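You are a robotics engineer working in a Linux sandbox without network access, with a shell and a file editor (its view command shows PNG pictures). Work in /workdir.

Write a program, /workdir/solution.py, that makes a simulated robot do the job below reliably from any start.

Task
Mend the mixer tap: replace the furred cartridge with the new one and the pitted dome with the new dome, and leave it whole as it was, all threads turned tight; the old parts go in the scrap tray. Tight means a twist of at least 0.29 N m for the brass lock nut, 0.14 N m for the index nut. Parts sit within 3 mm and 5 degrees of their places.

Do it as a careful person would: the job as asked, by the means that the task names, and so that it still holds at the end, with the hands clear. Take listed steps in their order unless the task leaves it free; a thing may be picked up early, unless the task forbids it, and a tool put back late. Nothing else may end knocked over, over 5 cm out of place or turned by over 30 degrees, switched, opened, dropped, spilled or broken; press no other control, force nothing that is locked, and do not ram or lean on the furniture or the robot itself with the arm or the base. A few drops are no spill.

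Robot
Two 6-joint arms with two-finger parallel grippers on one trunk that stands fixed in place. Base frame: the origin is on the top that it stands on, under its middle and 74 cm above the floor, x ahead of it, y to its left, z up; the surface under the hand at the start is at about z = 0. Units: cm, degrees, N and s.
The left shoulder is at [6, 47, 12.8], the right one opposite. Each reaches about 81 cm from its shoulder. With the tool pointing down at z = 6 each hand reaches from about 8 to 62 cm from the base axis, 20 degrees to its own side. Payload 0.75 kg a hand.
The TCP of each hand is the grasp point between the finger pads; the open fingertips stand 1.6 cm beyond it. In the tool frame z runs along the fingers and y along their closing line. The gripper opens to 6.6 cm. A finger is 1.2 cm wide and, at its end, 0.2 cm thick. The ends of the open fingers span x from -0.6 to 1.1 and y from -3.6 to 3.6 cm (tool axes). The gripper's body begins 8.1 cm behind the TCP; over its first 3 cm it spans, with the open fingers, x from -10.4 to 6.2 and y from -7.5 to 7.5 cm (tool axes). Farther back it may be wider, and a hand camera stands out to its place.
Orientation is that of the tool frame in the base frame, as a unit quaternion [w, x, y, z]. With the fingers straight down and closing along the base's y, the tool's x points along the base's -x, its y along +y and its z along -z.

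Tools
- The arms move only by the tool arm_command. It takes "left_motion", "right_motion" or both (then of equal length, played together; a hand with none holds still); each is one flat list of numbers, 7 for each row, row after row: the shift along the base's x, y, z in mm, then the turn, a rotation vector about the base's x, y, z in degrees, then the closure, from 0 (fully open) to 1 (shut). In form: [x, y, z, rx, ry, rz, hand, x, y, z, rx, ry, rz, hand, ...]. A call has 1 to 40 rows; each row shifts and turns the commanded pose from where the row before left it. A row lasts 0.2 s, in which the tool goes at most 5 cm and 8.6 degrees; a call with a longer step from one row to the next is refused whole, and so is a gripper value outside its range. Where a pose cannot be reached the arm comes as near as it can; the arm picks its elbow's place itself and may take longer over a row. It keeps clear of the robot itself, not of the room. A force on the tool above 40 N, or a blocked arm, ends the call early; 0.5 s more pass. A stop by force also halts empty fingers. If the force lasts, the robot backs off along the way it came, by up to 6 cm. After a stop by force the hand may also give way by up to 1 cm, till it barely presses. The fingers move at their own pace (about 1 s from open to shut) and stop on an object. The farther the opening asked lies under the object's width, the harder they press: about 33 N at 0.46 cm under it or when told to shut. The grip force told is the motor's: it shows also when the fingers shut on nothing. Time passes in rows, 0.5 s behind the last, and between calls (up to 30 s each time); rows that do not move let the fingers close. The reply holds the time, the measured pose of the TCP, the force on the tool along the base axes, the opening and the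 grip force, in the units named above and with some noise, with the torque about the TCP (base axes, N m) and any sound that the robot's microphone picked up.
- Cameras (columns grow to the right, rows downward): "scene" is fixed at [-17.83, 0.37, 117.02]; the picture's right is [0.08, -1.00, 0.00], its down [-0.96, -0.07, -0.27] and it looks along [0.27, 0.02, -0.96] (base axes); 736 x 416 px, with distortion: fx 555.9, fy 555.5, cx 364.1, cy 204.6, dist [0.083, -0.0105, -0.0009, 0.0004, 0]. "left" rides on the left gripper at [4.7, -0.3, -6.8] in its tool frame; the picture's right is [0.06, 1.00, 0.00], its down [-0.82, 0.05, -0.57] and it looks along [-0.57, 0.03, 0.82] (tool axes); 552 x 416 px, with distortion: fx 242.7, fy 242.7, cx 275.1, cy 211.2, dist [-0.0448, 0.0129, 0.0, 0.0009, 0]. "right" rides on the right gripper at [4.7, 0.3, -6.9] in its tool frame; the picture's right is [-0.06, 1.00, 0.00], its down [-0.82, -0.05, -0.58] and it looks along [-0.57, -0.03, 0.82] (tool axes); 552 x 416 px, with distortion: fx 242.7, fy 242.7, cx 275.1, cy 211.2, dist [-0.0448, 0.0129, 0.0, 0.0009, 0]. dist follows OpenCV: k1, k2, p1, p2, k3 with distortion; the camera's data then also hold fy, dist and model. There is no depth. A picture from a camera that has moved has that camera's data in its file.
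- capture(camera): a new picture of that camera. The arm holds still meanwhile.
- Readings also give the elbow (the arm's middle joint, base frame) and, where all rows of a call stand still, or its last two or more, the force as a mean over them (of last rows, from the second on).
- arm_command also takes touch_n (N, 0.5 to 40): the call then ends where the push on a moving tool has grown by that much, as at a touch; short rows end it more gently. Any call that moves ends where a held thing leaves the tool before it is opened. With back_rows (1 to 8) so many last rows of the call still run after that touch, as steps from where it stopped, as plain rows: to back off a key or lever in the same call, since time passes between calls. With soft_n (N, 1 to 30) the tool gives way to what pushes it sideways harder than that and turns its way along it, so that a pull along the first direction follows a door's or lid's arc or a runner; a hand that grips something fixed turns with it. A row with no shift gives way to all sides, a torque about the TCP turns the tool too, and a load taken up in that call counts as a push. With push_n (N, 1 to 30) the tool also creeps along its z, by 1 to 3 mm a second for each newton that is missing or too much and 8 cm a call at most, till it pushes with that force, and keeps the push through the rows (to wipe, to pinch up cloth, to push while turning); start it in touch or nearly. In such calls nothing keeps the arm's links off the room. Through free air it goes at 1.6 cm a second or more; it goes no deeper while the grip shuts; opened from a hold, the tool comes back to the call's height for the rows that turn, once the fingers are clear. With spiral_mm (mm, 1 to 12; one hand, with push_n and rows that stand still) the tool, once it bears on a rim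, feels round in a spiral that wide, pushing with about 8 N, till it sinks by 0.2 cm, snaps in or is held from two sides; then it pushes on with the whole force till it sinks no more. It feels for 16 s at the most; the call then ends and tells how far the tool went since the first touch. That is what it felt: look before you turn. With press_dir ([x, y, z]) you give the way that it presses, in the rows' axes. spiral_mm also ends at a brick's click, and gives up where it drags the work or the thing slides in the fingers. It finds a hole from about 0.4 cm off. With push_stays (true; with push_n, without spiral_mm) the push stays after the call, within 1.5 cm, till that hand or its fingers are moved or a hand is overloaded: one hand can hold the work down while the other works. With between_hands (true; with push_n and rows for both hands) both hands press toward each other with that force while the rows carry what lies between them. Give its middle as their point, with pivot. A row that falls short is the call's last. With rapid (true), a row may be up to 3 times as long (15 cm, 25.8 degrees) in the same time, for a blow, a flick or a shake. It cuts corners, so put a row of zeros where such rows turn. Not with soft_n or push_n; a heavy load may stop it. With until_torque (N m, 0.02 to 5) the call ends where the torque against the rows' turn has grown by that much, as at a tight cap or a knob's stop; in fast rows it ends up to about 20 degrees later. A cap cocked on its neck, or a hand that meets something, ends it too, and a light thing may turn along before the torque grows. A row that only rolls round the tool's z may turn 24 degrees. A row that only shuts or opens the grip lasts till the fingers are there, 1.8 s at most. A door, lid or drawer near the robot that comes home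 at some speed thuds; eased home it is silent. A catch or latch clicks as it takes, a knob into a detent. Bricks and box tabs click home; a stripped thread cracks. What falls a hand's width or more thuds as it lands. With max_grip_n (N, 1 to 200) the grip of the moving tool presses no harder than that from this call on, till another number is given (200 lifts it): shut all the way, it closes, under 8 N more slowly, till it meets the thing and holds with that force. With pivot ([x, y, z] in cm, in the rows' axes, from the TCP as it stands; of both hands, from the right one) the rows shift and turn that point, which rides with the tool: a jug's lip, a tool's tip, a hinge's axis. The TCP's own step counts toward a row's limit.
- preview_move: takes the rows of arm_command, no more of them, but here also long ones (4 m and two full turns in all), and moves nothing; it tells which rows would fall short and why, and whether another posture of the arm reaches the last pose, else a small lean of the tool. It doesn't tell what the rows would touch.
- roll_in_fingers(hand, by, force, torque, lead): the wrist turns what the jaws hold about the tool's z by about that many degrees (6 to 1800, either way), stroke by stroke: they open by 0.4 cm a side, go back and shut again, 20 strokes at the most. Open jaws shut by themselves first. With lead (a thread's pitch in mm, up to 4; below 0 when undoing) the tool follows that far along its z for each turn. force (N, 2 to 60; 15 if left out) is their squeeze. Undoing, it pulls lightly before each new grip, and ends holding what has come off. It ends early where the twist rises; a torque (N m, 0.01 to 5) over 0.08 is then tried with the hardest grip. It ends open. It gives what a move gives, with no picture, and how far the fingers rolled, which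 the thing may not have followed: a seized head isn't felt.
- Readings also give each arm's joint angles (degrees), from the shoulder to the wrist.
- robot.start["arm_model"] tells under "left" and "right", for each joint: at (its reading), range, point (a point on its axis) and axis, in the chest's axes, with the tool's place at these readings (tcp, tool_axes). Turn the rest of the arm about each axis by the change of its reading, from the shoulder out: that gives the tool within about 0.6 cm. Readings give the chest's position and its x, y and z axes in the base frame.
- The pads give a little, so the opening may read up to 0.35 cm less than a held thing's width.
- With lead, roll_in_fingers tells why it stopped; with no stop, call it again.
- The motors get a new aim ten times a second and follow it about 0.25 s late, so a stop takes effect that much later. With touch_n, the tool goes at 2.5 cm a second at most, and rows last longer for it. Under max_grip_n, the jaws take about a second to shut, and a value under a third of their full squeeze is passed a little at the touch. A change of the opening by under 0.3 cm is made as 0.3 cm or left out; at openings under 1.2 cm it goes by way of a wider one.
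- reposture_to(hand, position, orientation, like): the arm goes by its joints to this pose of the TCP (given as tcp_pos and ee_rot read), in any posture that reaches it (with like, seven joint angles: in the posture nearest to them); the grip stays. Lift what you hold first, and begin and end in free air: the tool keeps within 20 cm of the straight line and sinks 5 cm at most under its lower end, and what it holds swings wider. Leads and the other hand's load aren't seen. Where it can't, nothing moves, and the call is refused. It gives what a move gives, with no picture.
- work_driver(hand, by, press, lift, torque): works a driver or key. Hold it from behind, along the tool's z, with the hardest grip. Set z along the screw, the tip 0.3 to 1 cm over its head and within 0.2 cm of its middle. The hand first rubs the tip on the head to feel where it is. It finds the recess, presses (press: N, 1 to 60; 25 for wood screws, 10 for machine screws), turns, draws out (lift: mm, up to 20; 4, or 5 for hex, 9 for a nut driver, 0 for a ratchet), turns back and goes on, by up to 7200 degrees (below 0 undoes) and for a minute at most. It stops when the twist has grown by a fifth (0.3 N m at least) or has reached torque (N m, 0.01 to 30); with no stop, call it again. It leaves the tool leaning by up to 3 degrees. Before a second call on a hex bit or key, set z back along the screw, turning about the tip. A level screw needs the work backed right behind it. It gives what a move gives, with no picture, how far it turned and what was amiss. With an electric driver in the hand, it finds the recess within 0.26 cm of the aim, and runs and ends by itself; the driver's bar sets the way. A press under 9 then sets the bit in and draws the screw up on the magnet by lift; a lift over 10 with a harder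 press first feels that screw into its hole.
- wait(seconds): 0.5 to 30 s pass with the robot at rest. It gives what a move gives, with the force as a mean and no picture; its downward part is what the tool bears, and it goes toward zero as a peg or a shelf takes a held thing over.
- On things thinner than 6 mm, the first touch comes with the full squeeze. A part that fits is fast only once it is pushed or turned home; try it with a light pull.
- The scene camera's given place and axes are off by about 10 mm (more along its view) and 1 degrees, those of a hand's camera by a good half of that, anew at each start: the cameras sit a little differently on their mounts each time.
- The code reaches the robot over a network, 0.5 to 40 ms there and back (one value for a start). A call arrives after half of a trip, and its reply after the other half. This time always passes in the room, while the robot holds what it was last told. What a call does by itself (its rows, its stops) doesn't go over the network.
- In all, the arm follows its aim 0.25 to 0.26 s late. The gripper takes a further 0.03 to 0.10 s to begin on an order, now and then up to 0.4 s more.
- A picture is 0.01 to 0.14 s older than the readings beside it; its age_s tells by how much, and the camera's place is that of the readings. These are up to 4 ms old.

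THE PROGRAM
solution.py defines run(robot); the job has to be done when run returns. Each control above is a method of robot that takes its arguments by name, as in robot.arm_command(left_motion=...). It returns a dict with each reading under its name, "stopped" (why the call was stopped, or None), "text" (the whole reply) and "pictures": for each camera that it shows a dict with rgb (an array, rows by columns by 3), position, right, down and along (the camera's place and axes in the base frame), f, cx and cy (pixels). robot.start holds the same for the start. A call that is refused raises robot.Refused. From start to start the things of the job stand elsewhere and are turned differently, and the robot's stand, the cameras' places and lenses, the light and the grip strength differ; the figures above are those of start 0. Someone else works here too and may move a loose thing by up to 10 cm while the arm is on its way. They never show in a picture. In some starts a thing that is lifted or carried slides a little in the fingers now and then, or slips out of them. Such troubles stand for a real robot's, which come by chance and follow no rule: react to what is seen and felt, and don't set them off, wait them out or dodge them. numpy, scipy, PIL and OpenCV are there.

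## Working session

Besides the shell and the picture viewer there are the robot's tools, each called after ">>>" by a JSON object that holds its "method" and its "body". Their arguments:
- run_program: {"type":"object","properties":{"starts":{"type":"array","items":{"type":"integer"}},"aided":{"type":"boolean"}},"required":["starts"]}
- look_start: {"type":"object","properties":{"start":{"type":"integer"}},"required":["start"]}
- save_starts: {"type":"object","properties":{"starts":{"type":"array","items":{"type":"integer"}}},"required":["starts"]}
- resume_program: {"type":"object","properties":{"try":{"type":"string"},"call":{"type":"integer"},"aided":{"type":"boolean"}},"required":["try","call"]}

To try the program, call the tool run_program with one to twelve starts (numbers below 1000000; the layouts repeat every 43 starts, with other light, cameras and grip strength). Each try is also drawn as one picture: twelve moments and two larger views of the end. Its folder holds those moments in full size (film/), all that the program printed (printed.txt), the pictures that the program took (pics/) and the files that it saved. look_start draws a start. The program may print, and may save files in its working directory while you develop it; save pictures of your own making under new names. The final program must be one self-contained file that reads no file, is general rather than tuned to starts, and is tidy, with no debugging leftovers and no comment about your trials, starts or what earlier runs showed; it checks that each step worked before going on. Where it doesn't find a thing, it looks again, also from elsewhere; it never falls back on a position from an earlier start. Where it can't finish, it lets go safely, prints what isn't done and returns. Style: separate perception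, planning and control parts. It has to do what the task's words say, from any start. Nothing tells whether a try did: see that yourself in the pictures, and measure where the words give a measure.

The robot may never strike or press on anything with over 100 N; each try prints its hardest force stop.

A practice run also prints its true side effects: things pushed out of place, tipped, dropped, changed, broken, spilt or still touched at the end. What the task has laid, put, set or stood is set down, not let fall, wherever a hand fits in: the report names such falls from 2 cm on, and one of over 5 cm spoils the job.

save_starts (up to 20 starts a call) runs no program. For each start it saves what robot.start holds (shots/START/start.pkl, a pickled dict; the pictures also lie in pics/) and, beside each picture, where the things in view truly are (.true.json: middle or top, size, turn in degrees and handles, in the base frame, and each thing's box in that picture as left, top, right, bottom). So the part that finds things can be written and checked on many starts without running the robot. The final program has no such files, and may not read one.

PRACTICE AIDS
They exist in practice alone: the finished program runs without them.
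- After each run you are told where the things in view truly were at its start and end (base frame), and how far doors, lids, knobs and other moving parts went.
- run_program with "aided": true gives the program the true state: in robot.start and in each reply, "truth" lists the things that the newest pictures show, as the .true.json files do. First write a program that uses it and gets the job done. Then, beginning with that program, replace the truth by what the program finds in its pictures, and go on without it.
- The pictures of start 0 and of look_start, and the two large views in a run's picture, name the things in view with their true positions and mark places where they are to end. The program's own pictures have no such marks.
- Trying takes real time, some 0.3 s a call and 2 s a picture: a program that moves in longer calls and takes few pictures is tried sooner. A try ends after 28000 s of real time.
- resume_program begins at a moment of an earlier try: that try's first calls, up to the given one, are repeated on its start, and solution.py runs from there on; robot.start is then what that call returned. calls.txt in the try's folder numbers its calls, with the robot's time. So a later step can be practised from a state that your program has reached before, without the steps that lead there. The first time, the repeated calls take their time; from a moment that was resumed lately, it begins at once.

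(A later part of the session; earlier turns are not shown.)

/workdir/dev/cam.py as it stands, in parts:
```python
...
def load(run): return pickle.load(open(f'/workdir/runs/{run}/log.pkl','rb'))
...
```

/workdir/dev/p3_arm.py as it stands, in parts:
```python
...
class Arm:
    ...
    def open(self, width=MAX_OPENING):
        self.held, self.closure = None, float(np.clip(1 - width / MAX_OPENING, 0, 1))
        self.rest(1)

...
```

```bash
cd /workdir; cat dev/p3_arm.py; cat dev/mk.sh; cat dev/lib.py; cat dev/L dev/M
```

```text
# ======================================================================================
# Control
# ======================================================================================


class Trouble(Exception):
    """A step did not work."""


class Slipped(Trouble):
    """The held thing has left the fingers."""


class Arm:
    """Moves one arm in the calibrated frame.

    A joint follows its aim only outside a window of friction and sag. The arm keeps track of
    the aim, learns the edges of each window, and aims past the goal by the edge it moves on.
    """

    WINDOWS = [[-0.3, -1.7, -1.1, -0.12, -0.25, -0.4], [0.25, -0.5, 0.1, 0.12, 0.1, 0.35]]
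    GIVE = np.array([0.18, 0.18, 0.17, 2.0, 2.0, 2.0])  # degrees for each N m
    ROWS_PER_CALL = 40

    def __init__(self, robot, side, model):
        self.robot, self.side, self.model, self.chain = robot, side, model, model.chain
        self.edges = np.array(self.WINDOWS)
        self.closure, self.held = 0.0, None
        self.q = None
        self._read(robot.start)
        self.aim, self.anchored = self.q + self.edges.mean(0), False

    # --- readings ---

    def _read(self, reply):
        self.reply = reply
        self.q = self.chain.joints_in(reply)
        self.width = reply[self.side + "_grip_width"]
        self.force = np.array(reply[self.side + "_wrist_force"])
        self.torque = np.array(reply[self.side + "_wrist_torque"])

    @property
    def pose(self):
        return self.model.tool(self.q)

    @property
    def twist(self):
        """The torque that the hand exerts about its own axis, joint friction included."""
        return float(-self.torque @ self.chain.forward(self.q).R[:, 2])

    def _call(self, name, **arguments):
        """Returns False where the robot ended the call early and dropped its aim."""
        reply = getattr(self.robot, name)(**arguments)
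        self._read(reply)
        complete = not reply["stopped"] and "commanded pose is now" not in reply["text"]
        if not complete:
            self.aim, self.anchored = self.q.copy(), False
        if self.held is not None and self.width < self.held - 0.45:
            self.held = None
            raise Slipped("the part left the fingers")
        return complete

    def _send(self, rows, **options):
        for first in range(0, len(rows), self.ROWS_PER_CALL):
            motion = [float(v) for row in rows[first:first + self.ROWS_PER_CALL] for v in (*row, self.closure)]
            if not self._call("arm_command", **{self.side + "_motion": motion}, **options):
                return False
        return True

    def _follow(self, aims, **options):
        """Lead the aim through these joint angles, one row each where the row limits allow."""
        rows, q, pose = [], self.aim, self.chain.forward(self.aim)
        for aim in aims:
            end = self.chain.forward(aim)
            parts = int(max(np.linalg.norm(end.p - pose.p) / 4.5, np.linalg.norm(rotvec_of(end.R @ pose.R.T)) / 8.2)) + 1
            for k in range(1, parts + 1):
                step = self.chain.forward(q + (aim - q) * k / parts)
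                rows.append(np.r_[(step.p - pose.p) * 10, rotvec_of(step.R @ pose.R.T)])
                pose = step
            q = aim
        self.aim = np.array(q)
        return self._send(rows, **options)

    def anchor(self):
        """In free air: give the robot an absolute aim, so that it is known exactly again."""
        self.edges = np.array(self.WINDOWS)
        self.edges[:, 1] += 0.03 * (45 - np.linalg.norm((self.pose.p - self.chain.shoulder)[:2]))
        aim = self.q + self.edges.mean(0)
        aim[2] = max(aim[2], Chain.STRAIGHT_ELBOW)
        pose = self.chain.forward(aim)
        x, y, z, w = Rotation.from_matrix(pose.R).as_quat()
        self.aim, self.anchored = aim, True
        self._call("reposture_to", hand=self.side, position=[float(v) for v in pose.p],
                   orientation=[float(v) for v in (w, x, y, z)], like=[float(v) for v in np.insert(aim, 2, 0.0)])

    # --- moves ---

    def travel(self, path, learn=True, **options):
        """Run through these joint readings, each joint aimed on the edge that it moves on."""
        lag, last, aims = self.aim - self.q, self.q, []
        ways = np.zeros(6)
        for q in path:
            moving = np.abs(q - last) > 0.04
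            if not aims:
                moving &= np.abs(path[min(2, len(path) - 1)] - last) > 0.07
            ways = np.where(moving, np.sign(q - last), ways)
            lag = np.where(moving, np.where(ways > 0, self.edges[1], self.edges[0]), lag)
            if not aims:
                aims.append(last + lag)
            last = np.where(moving, q, last)
            aims.append(last + lag)
        before = self.q
        complete = self._follow(aims, **options)
        if complete and learn:
            self._learn(ways, self.q - before)
        return complete

    def _learn(self, ways, moved):
        lag = self.aim - self.q
        for joint in np.flatnonzero(ways):
            side = int(ways[joint] > 0)
            change = np.clip(lag[joint] - self.edges[side, joint], -0.8, 0.8)
            if abs(moved[joint]) > 0.1 or change * ways[joint] > 0:
                self.edges[side, joint] += 0.7 * change
            if abs(moved[joint]) > 4 and joint in (1, 2):
                self.edges[1 - side, joint] += 0.5 * change

    def glide(self, goal, step=3.0, **options):
        """Move the tool to `goal` along a straight line, `step` cm to a row."""
        path = self.model.line(self.q, goal, step)
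        if path is None:
            raise Trouble("a pose is out of reach")
        return self.travel(path, **options)

    def error(self, goal, point=(0, 0, 0)):
        return goal.to_world(point) - self.pose.to_world(point)

    def settle(self, goal, point=(0, 0, 0), within=0.04, tries=8):
        """Bring a point of the tool to where it is at `goal`; the last bit with the wrist alone."""
        for _ in range(tries):
            error = self.error(goal, point)
            lean = np.linalg.norm(rotvec_of(goal.R @ self.pose.R.T)[:2])
            if np.linalg.norm(error[:2]) > max(0.3, within) or abs(error[2]) > 0.25 or lean > 1.2:
                self.glide(goal, step=1.0)
            elif np.linalg.norm(error[:2]) > within:
                self.nudge(error, point)
            else:
                return True
        return np.linalg.norm(self.error(goal, point)[:2]) < 2 * within

    def nudge(self, shift, point=(0, 0, 0)):
        """Shift a point of the tool sideways by a little, with the two light wrist joints."""
        pose, points, axes = self.chain.links(self.q + self.model.offsets)
        jacobian = np.cross(axes[3:5], pose.to_world(point) - points[3:5])[:, :2].T
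        q = self.q.copy()
        q[3:5] += np.clip(np.degrees(np.linalg.lstsq(jacobian, shift[:2], rcond=None)[0]), -1.5, 1.5)
        return self.travel([q])

    def lean(self, goal, force):
        """Aim at `goal` while the tool also presses down with about `force` (below 0: pulls up)."""
        q = self.chain.inverse(goal, self.q + self.model.offsets)
        if q is None:
            raise Trouble("a pose is out of reach")
        pose, points, axes = self.chain.links(q)
        torques = np.cross(axes, (pose.p - points) / 100) @ (-UP * force)
        q -= self.model.offsets
        way = np.clip((q - self.q) / 0.1 + torques / 2, -1, 1)
        lag = self.edges.mean(0) + way * (self.edges[1] - self.edges[0]) / 2
        return self._follow([(self.aim + q + lag + self.GIVE * torques) / 2, q + lag + self.GIVE * torques])

    def slide(self, goal, limit, step=0.3):
        """Go straight down or up to `goal`, with at most `limit` N; returns how far it fell short."""
        way = np.sign(goal.p[2] - self.pose.p[2])
        force = 0.0
        for _ in range(60):
            z = self.pose.p[2]
            left = (goal.p[2] - z) * way
            if left < 0.05:
                break
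            ahead = min(step, left)
            self.lean(Pose(at_height(goal.p, z + way * ahead), goal.R), -way * force)
            gone = (self.pose.p[2] - z) * way
            if gone < 0.15 * ahead + 0.01 and (-way * self.force[2] - 3.0 > limit or force > 1.6 * limit):
                break
            force = max(0.0, force + np.clip(3.0 * (1 - gone / ahead), -8.0, 0.25 * limit + 0.5))
        return (goal.p[2] - self.pose.p[2]) * way

    def relax(self):
        """Stop pressing or pulling."""
        self._follow([(self.aim + self.q + self.edges.mean(0)) / 2, self.q + self.edges.mean(0)])

    def press(self, shift, step=0.25):
        """Move the aim itself, which sets the force on whatever the tool bears against."""
        pose, rows = self.chain.forward(self.aim), int(np.linalg.norm(shift) / step) + 1
        aims = [self.aim]
        for k in range(1, rows + 1):
            aims.append(self.chain.inverse(pose.shifted(np.asarray(shift) * k / rows), aims[-1]))
            if aims[-1] is None:
                raise Trouble("a pose is out of reach")
        return self._follow(aims[1:])

    def roll(self, angle, step=23.0):
        """Turn about the tool's own axis; positive is clockwise as the hand sees it."""
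        rows = int(np.ceil(abs(angle) / step))
        axis = self.chain.forward(self.aim).R[:, 2]
        self.aim = self.aim + np.r_[np.zeros(5), angle]
        return self._send([np.r_[0, 0, 0, axis * angle / rows]] * rows)

    def rest(self, rows=3):
        return self._send([np.zeros(6)] * rows)

    def open(self, width=MAX_OPENING):
        self.held, self.closure = None, float(np.clip(1 - width / MAX_OPENING, 0, 1))
        self.rest(1)

    def close(self, force):
        """Shut the fingers on a thing; returns its width."""
        self.held, self.closure = None, 1.0
        self._send([np.zeros(6)], max_grip_n=force)
        return self.width
#!/bin/bash
cd /workdir/dev; cat "$@" > ../solution.py; python3 -m py_compile ../solution.py
import pickle,glob,numpy as np,cv2,json
exec(open('/workdir/dev/p0_geometry.py').read())
np.set_printoptions(precision=2,suppress=True,linewidth=200)
def mk(cls,d):
    o=cls.__new__(cls); o.__dict__=dict(d); return o
def model_of(path):
    d=pickle.load(open(path,'rb')); ch=mk(Chain,d['chain']); ch.tool=Pose(*ch.tool); ch.side='right'
    if 'cal' in d:
        x=d['cal']['x']; return mk(ArmModel,dict(chain=ch,lens=mk(Lens,d['lens']),given_mount=Pose(*d['m0']),errors=x[:12].copy())),dict(tap=d['cal']['tap0']+[x[12],x[13],0])
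    return mk(ArmModel,dict(chain=ch,lens=mk(Lens,d['lens']),given_mount=Pose(*d['gm']),errors=d['errors'])),d['extra']
def pics(run):
    st=sorted(glob.glob(f'/workdir/runs/{run}*/state*.pkl'))[-1]; m,X=model_of(st)
    P=pickle.load(open(st.rsplit('/',1)[0]+'/pics.pkl','rb'))
    for p in P: p['cam']=m.camera(p['q']); p['rgb']=p['pic']['rgb']; p['lens']=m.lens; p['tool']=m.tool(p['q'])
    return P,m,X
def proj(p,X): return p['lens'].project(p['cam'].to_local(X))
def ray(p,uv): return unit(p['lens'].rays(uv)@p['cam'].R.T)
def onz(p,uv,z):
    d=ray(p,uv); return p['cam'].p+d*((z-p['cam'].p[2])/d[:,2])[:,None]
def plane(p,o,a,b,w,h,s=20):
    """resample picture on the plane o+a*u+b*v, u in -w..w, v in -h..h (v up)"""
    U,V=np.meshgrid(np.arange(-w,w,1/s),np.arange(h,-h,-1/s)); X=o+U[...,None]*a+V[...,None]*b
    L=p['cam'].to_local(X); uv=p['lens'].project(L).astype(np.float32); uv[L[...,2]<1]=-9
    return cv2.remap(p['rgb'],uv[...,0],uv[...,1],cv2.INTER_CUBIC)
def gridded(im,s,u0,v0,every=1,col=(0,255,255)):
    im=np.ascontiguousarray(im); H,W=im.shape[:2]; ov=im.copy()
    for k in np.arange(np.ceil(u0/every)*every,u0+W/s,every):
        x=int(round((k-u0)*s)); cv2.line(ov,(x,0),(x,H),col,1); cv2.putText(im,'%g'%round(k,2),(x+2,12),0,.4,(255,255,255),1)
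    for k in np.arange(np.floor(v0/every)*every,v0-H/s,-every):
        y=int(round((v0-k)*s)); cv2.line(ov,(0,y),(W,y),col,1); cv2.putText(im,'%g'%round(k,2),(2,y-2),0,.4,(255,255,255),1)
    return cv2.addWeighted(im,.78,ov,.22,0)
def show(ims,path='/workdir/view/a.png',cols=3):
    H=max(i.shape[0] for i in ims); W=max(i.shape[1] for i in ims); rows=(len(ims)+cols-1)//cols; out=np.zeros((rows*H,cols*W,3),np.uint8)
    for k,i in enumerate(ims): out[k//cols*H:k//cols*H+i.shape[0],k%cols*W:k%cols*W+i.shape[1]]=i
    cv2.imwrite(path,out[...,::-1])
def tri(*obs):
    A=np.zeros((3,3)); b=np.zeros(3)
    for p,uv in obs:
        d=ray(p,[uv])[0]; M=np.eye(3)-np.outer(d,d); A+=M; b+=M@p['cam'].p
    return np.linalg.solve(A,b)
def scatter(x,y,title='',W=520,H=400,c=None):
    x=np.asarray(x,float);y=np.asarray(y,float); im=np.full((H,W,3),255,np.uint8); x0,x1,y0,y1=x.min(),x.max()+1e-9,y.min(),y.max()+1e-9
    U=lambda v:int(40+(v-x0)/(x1-x0)*(W-50)); V=lambda v:int(H-25-(v-y0)/(y1-y0)*(H-45))
    def ticks(a,b):
        s=10**np.floor(np.log10((b-a)/4)); s*=[1,2,5,10][int(np.searchsorted([1.5,3.5,7.5],(b-a)/5/s))]; return np.arange(np.ceil(a/s)*s,b,s)
    for t in ticks(x0,x1): cv2.line(im,(U(t),0),(U(t),H-20),(215,)*3); cv2.putText(im,'%g'%round(t,3),(U(t)-10,H-6),0,.4,(0,0,0))
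    for t in ticks(y0,y1): cv2.line(im,(35,V(t)),(W,V(t)),(215,)*3); cv2.putText(im,'%g'%round(t,3),(2,V(t)+4),0,.4,(0,0,0))
    c=np.linspace(0,1,len(x)) if c is None else c; cols=cv2.applyColorMap((np.asarray(c)*255).astype(np.uint8)[:,None],cv2.COLORMAP_JET)[:,0,::-1]
    for a,b,k in zip(x,y,cols): cv2.circle(im,(U(a),V(b)),2,tuple(int(v) for v in k),-1)
    cv2.putText(im,title,(50,14),0,.5,(0,0,0)); return im
#!/bin/bash
d=$(ls -d /workdir/runs/* | tail -1); echo $d; cat $d/log.txt
#!/bin/bash
cd /workdir; python3 dev/mont.py view/b.png ${2:-4} ${3:-0.85} $(ls $(ls -d runs/* | tail -1)/pics/*_right.png | tail -${1:-8})
```

```bash
cd /workdir; cat dev/x_probe.py; cat dev/x_run.py; cat dev/x_early.py
```

```text
# probing helpers on top of the real controller
import pickle,time
np.set_printoptions(precision=2, suppress=True, linewidth=220)
LOGF=None
def log(*a):
    global LOGF
    if LOGF is None: LOGF=open('log.txt','w')
    print(*a,file=LOGF); LOGF.flush()
class Spy:
    def __init__(s,robot,n=0): s.robot=robot; s.n=n; s.start=robot.start; s.Refused=robot.Refused; s.trace=[]
    def __getattr__(s,name):
        def f(**kw):
            s.n+=1; r=getattr(s.robot,name)(**kw)
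            extra=[l for l in r['text'].split('\n') if not l.startswith(('t:','left_','right_','chest','right joints allow','left joints allow','stops so far','taken'))]
            if extra and name!='capture': log('   TEXT',s.n,extra)
            return r
        return f
class P(Arm):
    pics=[]; trace=[]
    def _call(s,name,**kw):
        try: return Arm._call(s,name,**kw)
        finally: s.trace.append((s.robot.n,s.q.copy(),s.aim.copy(),s.force,s.torque,s.width))
    def lean(s,goal,force):
        r=Arm.lean(s,goal,force); log('      lean',s.robot.n,'f %.1f'%force,'p',s.pose.p,'z',s.pose.R[:2,2]*57.3,'F',s.force); return r
    def snap(s,tag=''):
        r=s.robot.capture(camera=s.side); p=r['pictures'][s.side]; s.truth=r.get('truth')
        s.pics.append(dict(tag=tag,n=s.robot.n,pic=p,q=s.q.copy(),w=s.width,truth=r.get('truth'),errors=s.model.errors.copy())); return p['rgb']
    def rep(s,tag='',names=()):
        p=s.pose
        log(s.robot.n,tag,'p',p.p,'z',p.R[:2,2]*57.3,'yaw %.1f'%yaw_of(p),'F',s.force,'tw %.2f'%s.twist,'w',s.width,s.reply[s.side+'_gripper_force'],'lag',s.aim-s.q)
        if names:
            s.snap(tag)
            for t in s.truth or []:
                if any(k in t['name'] for k in names): log('      ',t['name'],t.get('centre'),'yaw',t['yaw'],'tilt',t.get('tilt'),t.get('foot_top_z'))
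    def save(s,**extra):
        m=s.model; d=dict(chain=dict(m.chain.__dict__,tool=tuple(m.chain.tool)),lens=m.lens.__dict__,gm=tuple(m.given_mount),errors=m.errors,arm={k:getattr(s,k) for k in('edges','closure','held','aim','anchored')},n=s.robot.n,extra=extra)
        pickle.dump(d,open('state%d.pkl'%s.robot.n,'wb')); log('SAVED',s.robot.n); pickle.dump(s.pics,open('pics.pkl','wb')); pickle.dump(s.trace,open('trace.pkl','wb'))
def mk(cls,d):
    o=cls.__new__(cls); o.__dict__=dict(d); return o
def restore(robot,path):
    d=pickle.load(open(path,'rb')); ch=mk(Chain,d['chain']); ch.tool=Pose(*ch.tool); ch.side='right'
    a=ch.axes[5]; y=unit(np.cross(a,ch.tool.R[:,0])); ch.tool=Pose(ch.points[5]+a*(a@(ch.tool.p-ch.points[5])),np.c_[np.cross(y,a),y,a])
    if 'cal' in d:
        m=mk(ArmModel,dict(chain=ch,lens=mk(Lens,d['lens']),given_mount=Pose(*d['m0']),errors=d['cal']['x'][:12].copy()))
        h=P(Spy(robot,d['n']),'right',m); h.closure=d['g']; h.aim=ch.inverse(Pose(*d['cmd']),h.q); x=d['cal']['x']
        return h,dict(tap=d['cal']['tap0']+[x[12],x[13],0])
    m=mk(ArmModel,dict(chain=ch,lens=mk(Lens,d['lens']),given_mount=Pose(*d['gm']),errors=d['errors']))
    h=P(Spy(robot,d['n']),'right',m); h.__dict__.update(d['arm']); return h,d['extra']
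def H(p,z,yaw,pitch=0): return hand_pose(at_height(p,z),yaw,pitch)
def st(h,g,**kw):
    n=h.robot.n; ok=h.settle(g,**kw); log('   settle',ok,h.robot.n-n,h.error(g))
def look(h,tap,rad,z=18,names=(),top=24):
    h.glide(H(tap-level(rad)*9,top,rad)); h.glide(H(tap-level(rad)*8,z,rad,30)); h.rest(); h.rep('side',names); h.glide(H(tap-level(rad)*9,top,rad))
def unscrew(h,tap,z,yaw,force,pitch,gap,name,strokes=12):
    for k in range(strokes):
        z0=h.pose.p[2]; w=h.close(30 if k==0 else force)
        h.glide(h.pose.shifted([0,0,.35]),step=.2,learn=False); z1=h.pose.p[2]; f1=h.force[2]
        h.roll(-240); z2=h.pose.p[2]; f2=h.force[2]
        h.press([0,0,.5]); z3=h.pose.p[2]; log('stroke',k,'z',z0,np.array([z1,z2,z3])-z0,'Fz',f1,f2,h.force[2]); h.rep('pulled',[name])
        if z3-z0>.6: h.held=w; return
        h.press([0,0,-.9]); h.open(w+gap); h.roll(240); st(h,H(tap,z+(k+1)*pitch*2/3,yaw),within=.06)
def gauge(h,tap,true_tap):
    s=h.chain.shoulder*[1,1,0]; a=heading(tap-s)-heading(np.array([*true_tap,0])-s)
    return lambda p: turn(UP*a)@(np.array([p[0],p[1],0.])-s)+s
def sink(h,tap,z0,z1,yaw,st=.2,names=(),fmax=22):
    for i,z in enumerate(np.arange(z0,z1-1e-6,-st)):
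        if i==0: h.glide(H(tap,z,yaw),step=.3,learn=False)
        else: h.press([0,0,-st])
        h.rep('sink %.2f'%z,names if i%3==2 else ())
        if h.force[2]>fmax: break

def pick(h,c,z,y,force,name,top=12):
    h.glide(H(c,top,y)); h.glide(H(c,z+3,y),step=1); st(h,H(c,z+3,y),within=.08); h.rest(); h.snap('before pick'); h.glide(H(c,z,y),step=.5); st(h,H(c,z,y),within=.06); h.rep('at',[name])
    h.held=h.close(force); h.rep('gripped',[name]); h.glide(H(c,z+4,y),step=.5); h.rep('lifted',[name])
def run(robot):
    h,X=restore(robot,'/workdir/runs/022_start0/state742.pkl')
    tap=X['tap']; rad=73; y=118.5; G=gauge(h,tap,(19,-5))
    h.open(1.8); h.glide(H(tap,22,y),step=.5); st(h,H(tap,22,y),within=.08)
    log(h.slide(H(tap,20.8,y),27,step=.2)); h.rep('pushed',['lever']); h.relax(); h.glide(H(tap,24,y),step=1); h.anchor(); h.open(4)
    c=G((27.6,-23.1)); y=rad+120
    h.glide(H(c,24,y)); pick(h,c,2.0,y,15,'index'); h.glide(H(c,24.5,y)); h.glide(H(tap,24.,y)); st(h,H(tap,24.,y),within=.1); h.rep('over',['index'])
    h.glide(H(tap,23,y),step=.5); st(h,H(tap,23,y),point=(0,0,2)); h.rep('over',['index']); h.save(**X)
    log(h.slide(H(tap,21.5,y),2,step=.15)); h.rep('end',['index']); h.lean(h.pose,1.5)
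    h.lean=lambda g,f: Arm.lean(h,g,f)
    for k in range(12):
        for i in range(4):
            h.roll(60); h.rep('r',['index'] if i%4==3 else [])
            if h.twist>.24: break
        if h.twist>.24: break
        z=h.pose.p[2]; h.relax(); h.open(3.4); h.roll(-240); st(h,H(tap,z+.05,y),within=.06); h.close(8); h.lean(h.pose,1.)
    h.save(**X)
# provisional perception + control for probing the mechanics
import pickle,time
np.set_printoptions(precision=2, suppress=True, linewidth=200)
LOGF=None
def log(*a):
    global LOGF
    if LOGF is None: LOGF=open('log.txt','w')
    print(*a,file=LOGF); LOGF.flush()
FINGER=np.array([[[0.886,0.198,1.54],[1.83,2.285,-3.2]],[[0.856,0.007,1.596],[-0.074,-0.007,1.565]],[[-0.097,-0.006,1.608],[-2.647,0.709,-5.373]]])
TS=[np.linspace(.03,.7,14),np.linspace(.25,.75,5),np.linspace(.02,.9,16)]
def fsamples(w):
    P=[];Q=[];S=[]
    for sg in(1,-1):
        for k,(a,b) in enumerate(FINGER):
            X=(a+(b-a)*TS[k][:,None]+[0,w/2,0])*[1,sg,1]; P.append(X); Q.append(X+(b-a)*[1,sg,1]*1e-3); S+= [sg*(1 if k==0 else -1)]*len(X)
    return np.vstack(P),np.vstack(Q),np.array(S)
def at(im,uv): return map_coordinates(im,[uv[...,1],uv[...,0]],order=1,mode='nearest')
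SCREWS=np.array([[3.4,6.6,4.3],[3.4,-6.6,4.3],[-3.4,6.6,4.3],[-3.4,-6.6,4.3]])
class Cal:
    def __init__(s,start,chain,side):
        s.chain=chain; p=start['pictures'][side]; s.lens=Lens(p)
        s.m0=readpose(start,side).inverse()@given_pose(p)
        s.x=np.zeros(15); s.sig=np.r_[1.5,1,1,3,2,3,.6,.5,.6,.4,.4,.4,3,3,3]; s.F=[]; s.O=[]; s.tap0=None
    def mount(s,x=None):
        x=s.x if x is None else x; return Pose(s.m0.p+x[6:9],s.m0.R@turn(x[9:12]))
    def tool(s,q,x=None): return s.chain.forward(q+(s.x if x is None else x)[:6])
    def cam(s,q,x=None): return s.tool(q,x)@s.mount(x)
    def tap(s,x=None):
        x=s.x if x is None else x; return Pose(s.tap0+[x[12],x[13],0],turn(UP*x[14]))
    def fgeom(s,x,w):
        P,Q,S=fsamples(w); m=s.mount(x); a=s.lens.project(m.to_local(P)); t=unit(s.lens.project(m.to_local(Q))-a)
        return a,np.c_[t[:,1],-t[:,0]]*S[:,None]
    def fingers(s,rgb,w):
        im=cv2.GaussianBlur(rgb.astype(np.float32).mean(2),(0,0),.7); lg=np.log(im+15); best=-9
        if not s.F:
            for t in itertools.product(np.arange(-1.6,1.61,.2),np.arange(-1.2,1.21,.2),np.arange(-1.8,1.81,.4)):
                x=s.x.copy(); x[6:9]=t; a,n=s.fgeom(x,w); sc=np.clip(at(lg,a+4*n)-at(lg,a-4*n),-.2,.7).mean()
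                if sc>best: best,bx=sc,x
            s.x=bx
        s.F.append(None)
        for rad in (9,4,2):
            a,n=s.fgeom(s.x,w); ss=np.arange(-rad,rad+.01,.1); pts=a[:,None]+n[:,None]*ss[None,:,None]
            gr=at(im,pts+n[:,None])-at(im,pts-n[:,None]); j=gr.argmax(1); k=np.arange(len(a))
            ok=(j>0)&(j<len(ss)-1)&(gr[k,j]>15)&(a[:,0]>5)&(a[:,0]<546)&(a[:,1]<410)
            s.F[-1]=(w,pts[k,j],n,ok); s.solve()
    def res(s,x):
        out=[x/s.sig]
        for w,o,n,ok in s.F: out.append((((s.fgeom(x,w)[0]-o)*n).sum(1))[ok]*1.0)
        for q,P,uv in s.O:
            if len(P): out.append((s.lens.project(s.cam(q,x).to_local(s.tap(x).to_world(P)))-uv).ravel()*2)
        return np.concatenate(out)
    def solve(s): s.x=least_squares(s.res,s.x,loss='soft_l1',f_scale=1.5,max_nfev=15).x
    def landmarks(s,rgb,q,rad,nut=True):
        f=rgb.astype(np.float32)+1; b=np.log(f[...,2]/f[...,0]); S=cv2.GaussianBlur(b,(0,0),1.5)-cv2.GaussianBlur(b,(0,0),4)
        P=np.r_[SCREWS,[[0,0,21.3]]]; uv=s.lens.project(s.cam(q).to_local(s.tap().to_world(P))); I=[];U=[]
        for k in range(4):
            o=peak(S,uv[k],rad)
            if o is not None:
                u,v=o; ring=np.array([f[min(415,max(0,int(v+7*np.sin(a)))),min(551,max(0,int(u+7*np.cos(a))))] for a in np.arange(0,6.28,.5)])
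                if (ring[:,0]>1.3*ring[:,2]).all() and ring[:,0].min()>50: I.append(k);U.append(o)
        o=dot(rgb,uv[4]) if nut else None
        if o is not None: I.append(4);U.append(o)
        return q,P[I],np.array(U)
def peak(s,uv,r):
    u,v=np.round(uv).astype(int); H,W=s.shape
    if not(3<u<W-3 and 3<v<H-3): return None
    x0,y0=max(u-r,1),max(v-r,1); w=s[y0:min(v+r+1,H-1),x0:min(u+r+1,W-1)]
    j,i=np.unravel_index(w.argmax(),w.shape); x,y=x0+i,y0+j
    if s[y,x]<0.12 or s[y,x]<s[y-1:y+2,x-1:x+2].max(): return None
    dx=(s[y,x-1]-s[y,x+1])/(2*(s[y,x-1]+s[y,x+1]-2*s[y,x])); dy=(s[y-1,x]-s[y+1,x])/(2*(s[y-1,x]+s[y+1,x]-2*s[y,x]))
    return np.array([x+dx,y+dy])
def dot(rgb,uv):
    f=cv2.GaussianBlur(rgb.astype(np.float32),(0,0),1)
    m=(f[...,2]>1.25*f[...,0])&(f[...,2]>50)
    n,l,st,c=cv2.connectedComponentsWithStats(m.astype(np.uint8)); best=None
    for k in range(1,n):
        if st[k,4]>60 and np.linalg.norm(c[k]-uv)<45 and st[k,4]>0.7*st[k,2]*st[k,3] and abs(st[k,2]-st[k,3])<0.3*st[k,2]: best=c[k]
    return best
def readpose(r,side):
    w,x,y,z=r[side+'_ee_rot']; return Pose(np.array(r[side+'_tcp_pos'],float),Rotation.from_quat([x,y,z,w]).as_matrix())
VERB=False; LO=np.array([-.4,-1.7,-.85,-.12,-.45,-.45]); HI=np.array([.3,-.35,.4,.12,.05,.3])
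class Hand:
    def __init__(s,robot,chain,cal,side):
        s.robot=robot; s.chain=chain; s.cal=cal; s.side=side; s.sg6=np.sign(chain.axes[5]@chain.tool.R[:,2]); s.g=0.; s.pics=[]; s.n=0; s.take(robot.start)
    def take(s,r):
        s.r=r; q=np.array(r[s.side+'_joint angles'])[Chain.JOINTS]; pose=s.chain.forward(q)
        q2=s.chain.inverse(Pose(readpose(r,s.side).p,pose.R),q); s.q=q if q2 is None or abs(q2-q).max()>1 else q2
        s.w=r[s.side+'_grip_width']
        if r['stopped']: log('   STOPPED',r['stopped'])
        extra=[l for l in r['text'].split('\n') if not l.startswith(('t:','left_','right_','chest','right joints allow','left joints allow'))]
        if extra: log('   TEXT',extra)
    @property
    def pose(s): return s.cal.tool(s.q)
    def call(s,name,**kw):
        s.n+=1; r=getattr(s.robot,name)(**kw); s.take(r); return r
    def rows(s,rows,**kw): return s.call('arm_command',**{s.side+'_motion':[float(x) for r in rows for x in r]},**kw)
    def joints(s,goal):
        q=s.q+s.cal.x[:6]; a=s.pose; dr=rotvec_of(goal.R@a.R.T); n=int(max(1,np.linalg.norm(dr)/25,np.linalg.norm(goal.p-a.p)/12))
        for i in range(1,n+1):
            q=s.chain.inverse(Pose(a.p+(goal.p-a.p)*i/n,turn(dr*i/n)@a.R),q)
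            if q is None: raise RuntimeError('unreachable %s'%goal.p)
        return q-s.cal.x[:6]
    def absolute(s,pose):
        x,y,z,w=Rotation.from_matrix(pose.R).as_quat()
        s.call('reposture_to',hand=s.side,position=[float(v) for v in pose.p],orientation=[float(v) for v in (w,x,y,z)],like=s.r[s.side+'_joint angles']); s.cmd=pose
    @property
    def qc(s): return s.chain.inverse(s.cmd,s.q)
    @property
    def lag(s): return s.qc-s.q
    def send(s,qc,step=3.,astep=7.,hold=0,**kw):
        q0=s.qc; a=s.cmd; b=s.chain.forward(qc); dp=b.p-a.p
        d6=qc[5]-q0[5]; m=s.chain.forward(np.r_[qc[:5],q0[5]]); dr=rotvec_of(m.R@a.R.T)
        pure=np.linalg.norm(dr)<1e-3 and np.linalg.norm(dp)<.1
        n=int(max(1,np.ceil(np.linalg.norm(dp)/step),np.ceil((np.linalg.norm(dr)+abs(d6))/astep)))
        Rs=[turn(dr*i/n)@a.R@turn([0,0,s.sg6*d6*i/n]) for i in range(n+1)]
        rows=[np.r_[dp*10/n,rotvec_of(Rs[i+1]@Rs[i].T),s.g] for i in range(n)]+[np.r_[np.zeros(6),s.g]]*hold
        s.cmd=Pose(b.p,Rs[-1])
        for i in range(0,len(rows),40):
            s.rows(rows[i:i+40],**kw)
            if s.r['stopped']: s.cmd=s.chain.forward(s.q); break
    def move(s,goal,learn=True,**kw):
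        qd=s.joints(goal); d=qd-s.q; lag=s.lag; q0=s.q.copy()
        for j in range(6):
            if d[j]>.06: lag[j]=max(HI[j],lag[j]) if d[j]<1.5 else HI[j]
            elif d[j]<-.06: lag[j]=min(LO[j],lag[j]) if d[j]>-1.5 else LO[j]
            else: qd[j]=s.q[j]
        s.send(qd+lag,**kw); lag=s.lag; m=s.q-q0
        if learn and not s.r['stopped']:
          for j in range(6):
            if abs(m[j])>.12 and m[j]*d[j]>0:
                E,O=(HI,LO) if m[j]>0 else (LO,HI); c=np.clip(lag[j]-E[j],-.8,.8)*(.5 if abs(m[j])<4 else .8); E[j]+=c
                if abs(m[j])>4 and j in(1,2): O[j]+=c*.7
        log('      mv d',d,'lag',s.lag) if VERB else 0
    def roll(s,deg,per=23,**kw):
        n=int(np.ceil(abs(deg)/per)); ax=s.cmd.R[:,2]; s.cmd=Pose(s.cmd.p,s.cmd.R@turn([0,0,deg]))
        s.rows([np.r_[0,0,0,ax*deg/n,s.g]]*n,**kw)
        if s.r['stopped']: s.cmd=s.chain.forward(s.q)
    def shift(s,d,step=.5,**kw):
        d=np.array(d,float); n=int(max(1,np.ceil(np.linalg.norm(d)/step))); s.cmd=s.cmd.shifted(d)
        s.rows([np.r_[d*10/n,0,0,0,s.g]]*n,**kw)
        if s.r['stopped']: s.cmd=s.chain.forward(s.q)
    def err(s,goal): return goal.p-s.pose.p, rotvec_of(goal.R@s.pose.R.T)
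    def settle(s,goal,tol=.06,ztol=.15,atol=.5,n=10,**kw):
        for i in range(n):
            s.move(goal,**kw); e,a=s.err(goal)
            if np.linalg.norm(e[:2])<tol and abs(e[2])<ztol and np.linalg.norm(a[:2])<atol: break
        log('   settle',i+1,e,a)
    def grip(s,w,force=None,hold=1):
        s.g=float(np.clip(1-w/6.6,0,1)); s.rows([np.r_[np.zeros(6),s.g]]*hold,**({} if force is None else dict(max_grip_n=force)))
    def snap(s,tag=''):
        s.n+=1; r=s.robot.capture(camera=s.side); p=r['pictures'][s.side]; s.truth=r.get('truth')
        s.pics.append(dict(tag=tag,n=s.n,pic=p,q=s.q.copy(),w=s.w,truth=r.get('truth'),read={k:v for k,v in s.r.items() if k!='pictures'})); return p['rgb']
    def rep(s,tag='',names=()):
        p=s.pose; sd=s.side
        log(s.n,tag,'t',s.r['t'],'p',p.p,'z',p.R[:,2],'yaw %.1f'%yaw_of(p),'F',s.r[sd+'_wrist_force'],'T',s.r[sd+'_wrist_torque'],'w',s.w,s.r[sd+'_gripper_force'],'lag',s.lag)
        if names:
            s.snap(tag)
            for t in s.truth or []:
                if any(k in t['name'] for k in names): log('      ',t['name'],t.get('centre'),t.get('size'),'yaw',t['yaw'],'tilt',t.get('tilt'),t.get('foot_top_z'))
    def save(s,name='state.pkl'):
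        pickle.dump(dict(chain=dict(s.chain.__dict__,tool=tuple(s.chain.tool)),cal={k:(v if k not in('chain','lens','m0') else None) for k,v in s.cal.__dict__.items()},lens=s.cal.lens.__dict__,m0=tuple(s.cal.m0),cmd=tuple(s.cmd),g=s.g,LO=LO,HI=HI,n=s.n),open('state%d.pkl'%s.n,'wb')); log('SAVED',s.n)
        pickle.dump(s.pics,open('pics.pkl','wb'))
def restore(robot,path):
    d=pickle.load(open(path,'rb')); ch=Chain.__new__(Chain); ch.__dict__=d['chain']; ch.tool=Pose(*ch.tool)
    c=Cal.__new__(Cal); c.__dict__=d['cal']; c.chain=ch; c.lens=Lens.__new__(Lens); c.lens.__dict__=d['lens']; c.m0=Pose(*d['m0'])
    h=Hand(robot,ch,c,'right'); h.g=d['g']; h.cmd=Pose(*d['cmd']); h.n=d['n']; LO[:]=d.get('LO',LO); HI[:]=d.get('HI',HI); return h
def startup(robot):
    ch=Chain(robot.start,'right'); cal=Cal(robot.start,ch,'right'); h=Hand(robot,ch,cal,'right')
    T={x['name']:x for x in robot.start['truth']}; cal.tap0=at_height(T['index nut']['centre'],0); tap=cal.tap0
    cal.fingers(robot.start['pictures']['right']['rgb'],h.w); log('mount',cal.x[6:12])
    rad=heading(tap-ch.shoulder); V=[]
    h.absolute(hand_pose(tap+level(rad)*-14+UP*31,rad)); h.rep('abs')
    for dx,z,yaw,pitch in ((-7,27,0,0),(-9,22,0,12),(-5,26,50,0),(0,25,100,0),(0,25,0,0),(0,25,-60,0),(-2,25,-110,0),(-3,26,0,0)):
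        h.move(hand_pose(tap+level(rad)*dx+UP*z,rad+yaw,pitch),hold=1); V.append((h.snap('cal'),h.q.copy()))
        if dx==-9: h.move(hand_pose(tap+level(rad)*dx+UP*27,rad+yaw,0))
    for r in (25,10,4):
        cal.O=[cal.landmarks(rgb,q,r) for rgb,q in V]; cal.solve()
    res=cal.res(cal.x)[-2*sum(len(o[1]) for o in cal.O):]/2
    log('cal',cal.x,'n',[len(o[1]) for o in cal.O],'res',np.median(abs(res)),abs(res).max())
    return h,T,rad

def H(p,z,yaw,pitch=0): return hand_pose(at_height(p,z),yaw,pitch)
def lower(h,p,z0,z1,yaw,tag='',st=.25):
    for z in np.arange(z0,z1-1e-6,-st):
        h.move(H(p,z,yaw),learn=False); log('     ',tag,'z %.2f'%z,'err',h.err(H(p,z,yaw))[0],'F',h.r['right_wrist_force'],'lag',h.lag)
```

View /workdir/start0/pics/000_scene.png

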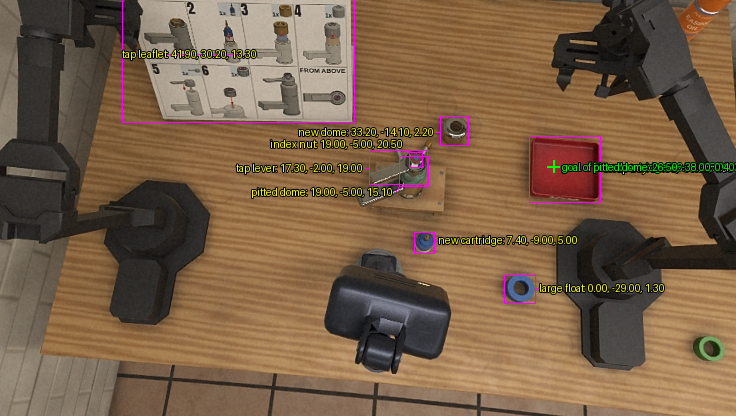

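```bash
cd /workdir; ls runs; ls shots/0 shots/0/pics; cat shots/0/pics/*scene*.true.json | head -c 5000; nproc; free -g; python3 -c "import cv2,scipy,numpy;print(cv2.__version__,scipy.__version__,numpy.__version__)"; cat dev/mont.py
```

```text
002_start1
005_start0
006_start0
006_start1
006_start9
007_start0
007_start3
008_start0
009_start0
010_start0
011_start0
012_start0
013_start0
014_start0
015_start0
016_start0
017_start0
018_start0
019_start0
020_start0
021_start0
022_start0
023_start0
024_start0
shots/0:
pics
start.pkl

shots/0/pics:
000_left.json
000_left.png
000_left.true.json
000_right.json
000_right.png
000_right.true.json
000_scene.json
000_scene.png
000_scene.true.json
{"time_s": 0.0, "things": [{"name": "new cartridge", "centre": [7.4, -9.0, 5.0], "size": [3.5, 3.5, 10.0], "yaw": -125.0, "tilt": 0, "foot_top_z": [0.0, 10.0], "box": [414, 232, 434, 253]}, {"name": "new dome", "centre": [33.2, -14.1, 2.2], "size": [5.5, 5.5, 4.4], "yaw": -94.0, "tilt": 0, "foot_top_z": [0.0, 4.4], "box": [440, 116, 468, 145]}, {"name": "tap lever", "centre": [17.3, -2.0, 19.0], "size": [4.4, 11.2, 3.3], "yaw": -150.0, "tilt": 0, "foot_top_z": [17.3, 20.7], "box": [369, 150, 427, 184]}, {"name": "index nut", "centre": [19.0, -5.0, 20.5], "size": [2.4, 2.4, 1.6], "yaw": -150.0, "tilt": 0, "foot_top_z": [19.7, 21.3], "box": [409, 152, 422, 167]}, {"name": "pitted dome", "centre": [19.0, -5.0, 15.1], "size": [5.5, 5.5, 4.4], "yaw": -150.0, "tilt": 0, "foot_top_z": [12.9, 17.3], "box": [399, 156, 428, 186]}, {"name": "mixer scrap", "top": [26.5, -38.0, 0.4], "size": [13.4, 12.4], "yaw": -91.0}, {"name": "tap leaflet", "centre": [41.9, 30.2, 13.3], "size": [42.0, 19.3, 26.5], "yaw": -86.0, "tilt": 0, "foot_top_z": [0.0, 26.5], "box": [122, -11, 354, 122]}, {"name": "scrap tray",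 "centre": [26.5, -38.0, 1.3], "size": [14.0, 13.0, 2.5], "yaw": -91.0, "tilt": 0, "foot_top_z": [0.0, 2.5], "box": [529, 136, 600, 202]}, {"name": "large float", "centre": [0.0, -29.0, 1.3], "size": [5.4, 5.4, 2.6], "yaw": -79.0, "tilt": 0, "foot_top_z": [0.0, 2.6], "box": [504, 275, 535, 303]}]}2
               total        used        free      shared  buff/cache   available
Mem:               3           0           3           0           0           3
Swap:              0           0           0
4.12.0 1.16.1 2.3.5
import sys,cv2,numpy as np,glob
out=sys.argv[1]; cols=int(sys.argv[2]); sc=float(sys.argv[3]); fs=sys.argv[4:]
ims=[]
for f in fs:
    im=cv2.imread(f); im=cv2.resize(im,None,fx=sc,fy=sc,interpolation=cv2.INTER_CUBIC if sc>1 else cv2.INTER_AREA)
    cv2.putText(im,f.split('/')[-1][:-4],(3,14),0,0.5,(0,255,255),1); ims.append(im)
h=max(i.shape[0] for i in ims); w=max(i.shape[1] for i in ims)
ims=[cv2.copyMakeBorder(i,0,h-i.shape[0],0,w-i.shape[1],0) for i in ims]
while len(ims)%cols: ims.append(np.zeros_like(ims[0]))
cv2.imwrite(out,np.vstack([np.hstack(ims[i:i+cols]) for i in range(0,len(ims),cols)]))
```

```bash
cd /workdir; python3 - <<'E'
import cv2,numpy as np,pickle
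ims=[]
for s in range(0,20):
    st=pickle.load(open(f'shots/{s}/start.pkl','rb')); im=st['pictures']['scene']['rgb'][...,::-1].copy()
    im=cv2.resize(im,None,fx=.66,fy=.66,interpolation=cv2.INTER_AREA); cv2.putText(im,str(s),(3,16),0,.6,(0,255,255),2); ims.append(im)
cv2.imwrite('view/a.png',np.vstack([np.hstack(ims[i:i+4]) for i in range(0,20,4)]))
print(st['pictures']['scene'].keys(), [k for k in st])
E
python3 dev/mont.py view/b.png 4 0.85 $(ls runs/006_start9/pics/*_right.png | head -12)
```

```text
dict_keys(['position', 'right', 'down', 'along', 'f', 'cx', 'cy', 'fy', 'dist', 'model', 'age_s', 'rgb']) ['stopped', 'text', 't', 'left_tcp_pos', 'left_ee_rot', 'left_wrist_force', 'left_wrist_torque', 'left_grip_width', 'left_gripper_force', 'left_joint angles', 'left_elbow', 'right_tcp_pos', 'right_ee_rot', 'right_wrist_force', 'right_wrist_torque', 'right_grip_width', 'right_gripper_force', 'right_joint angles', 'right_elbow', 'chest position', 'chest axes', 'pictures', 'arm_model']
```

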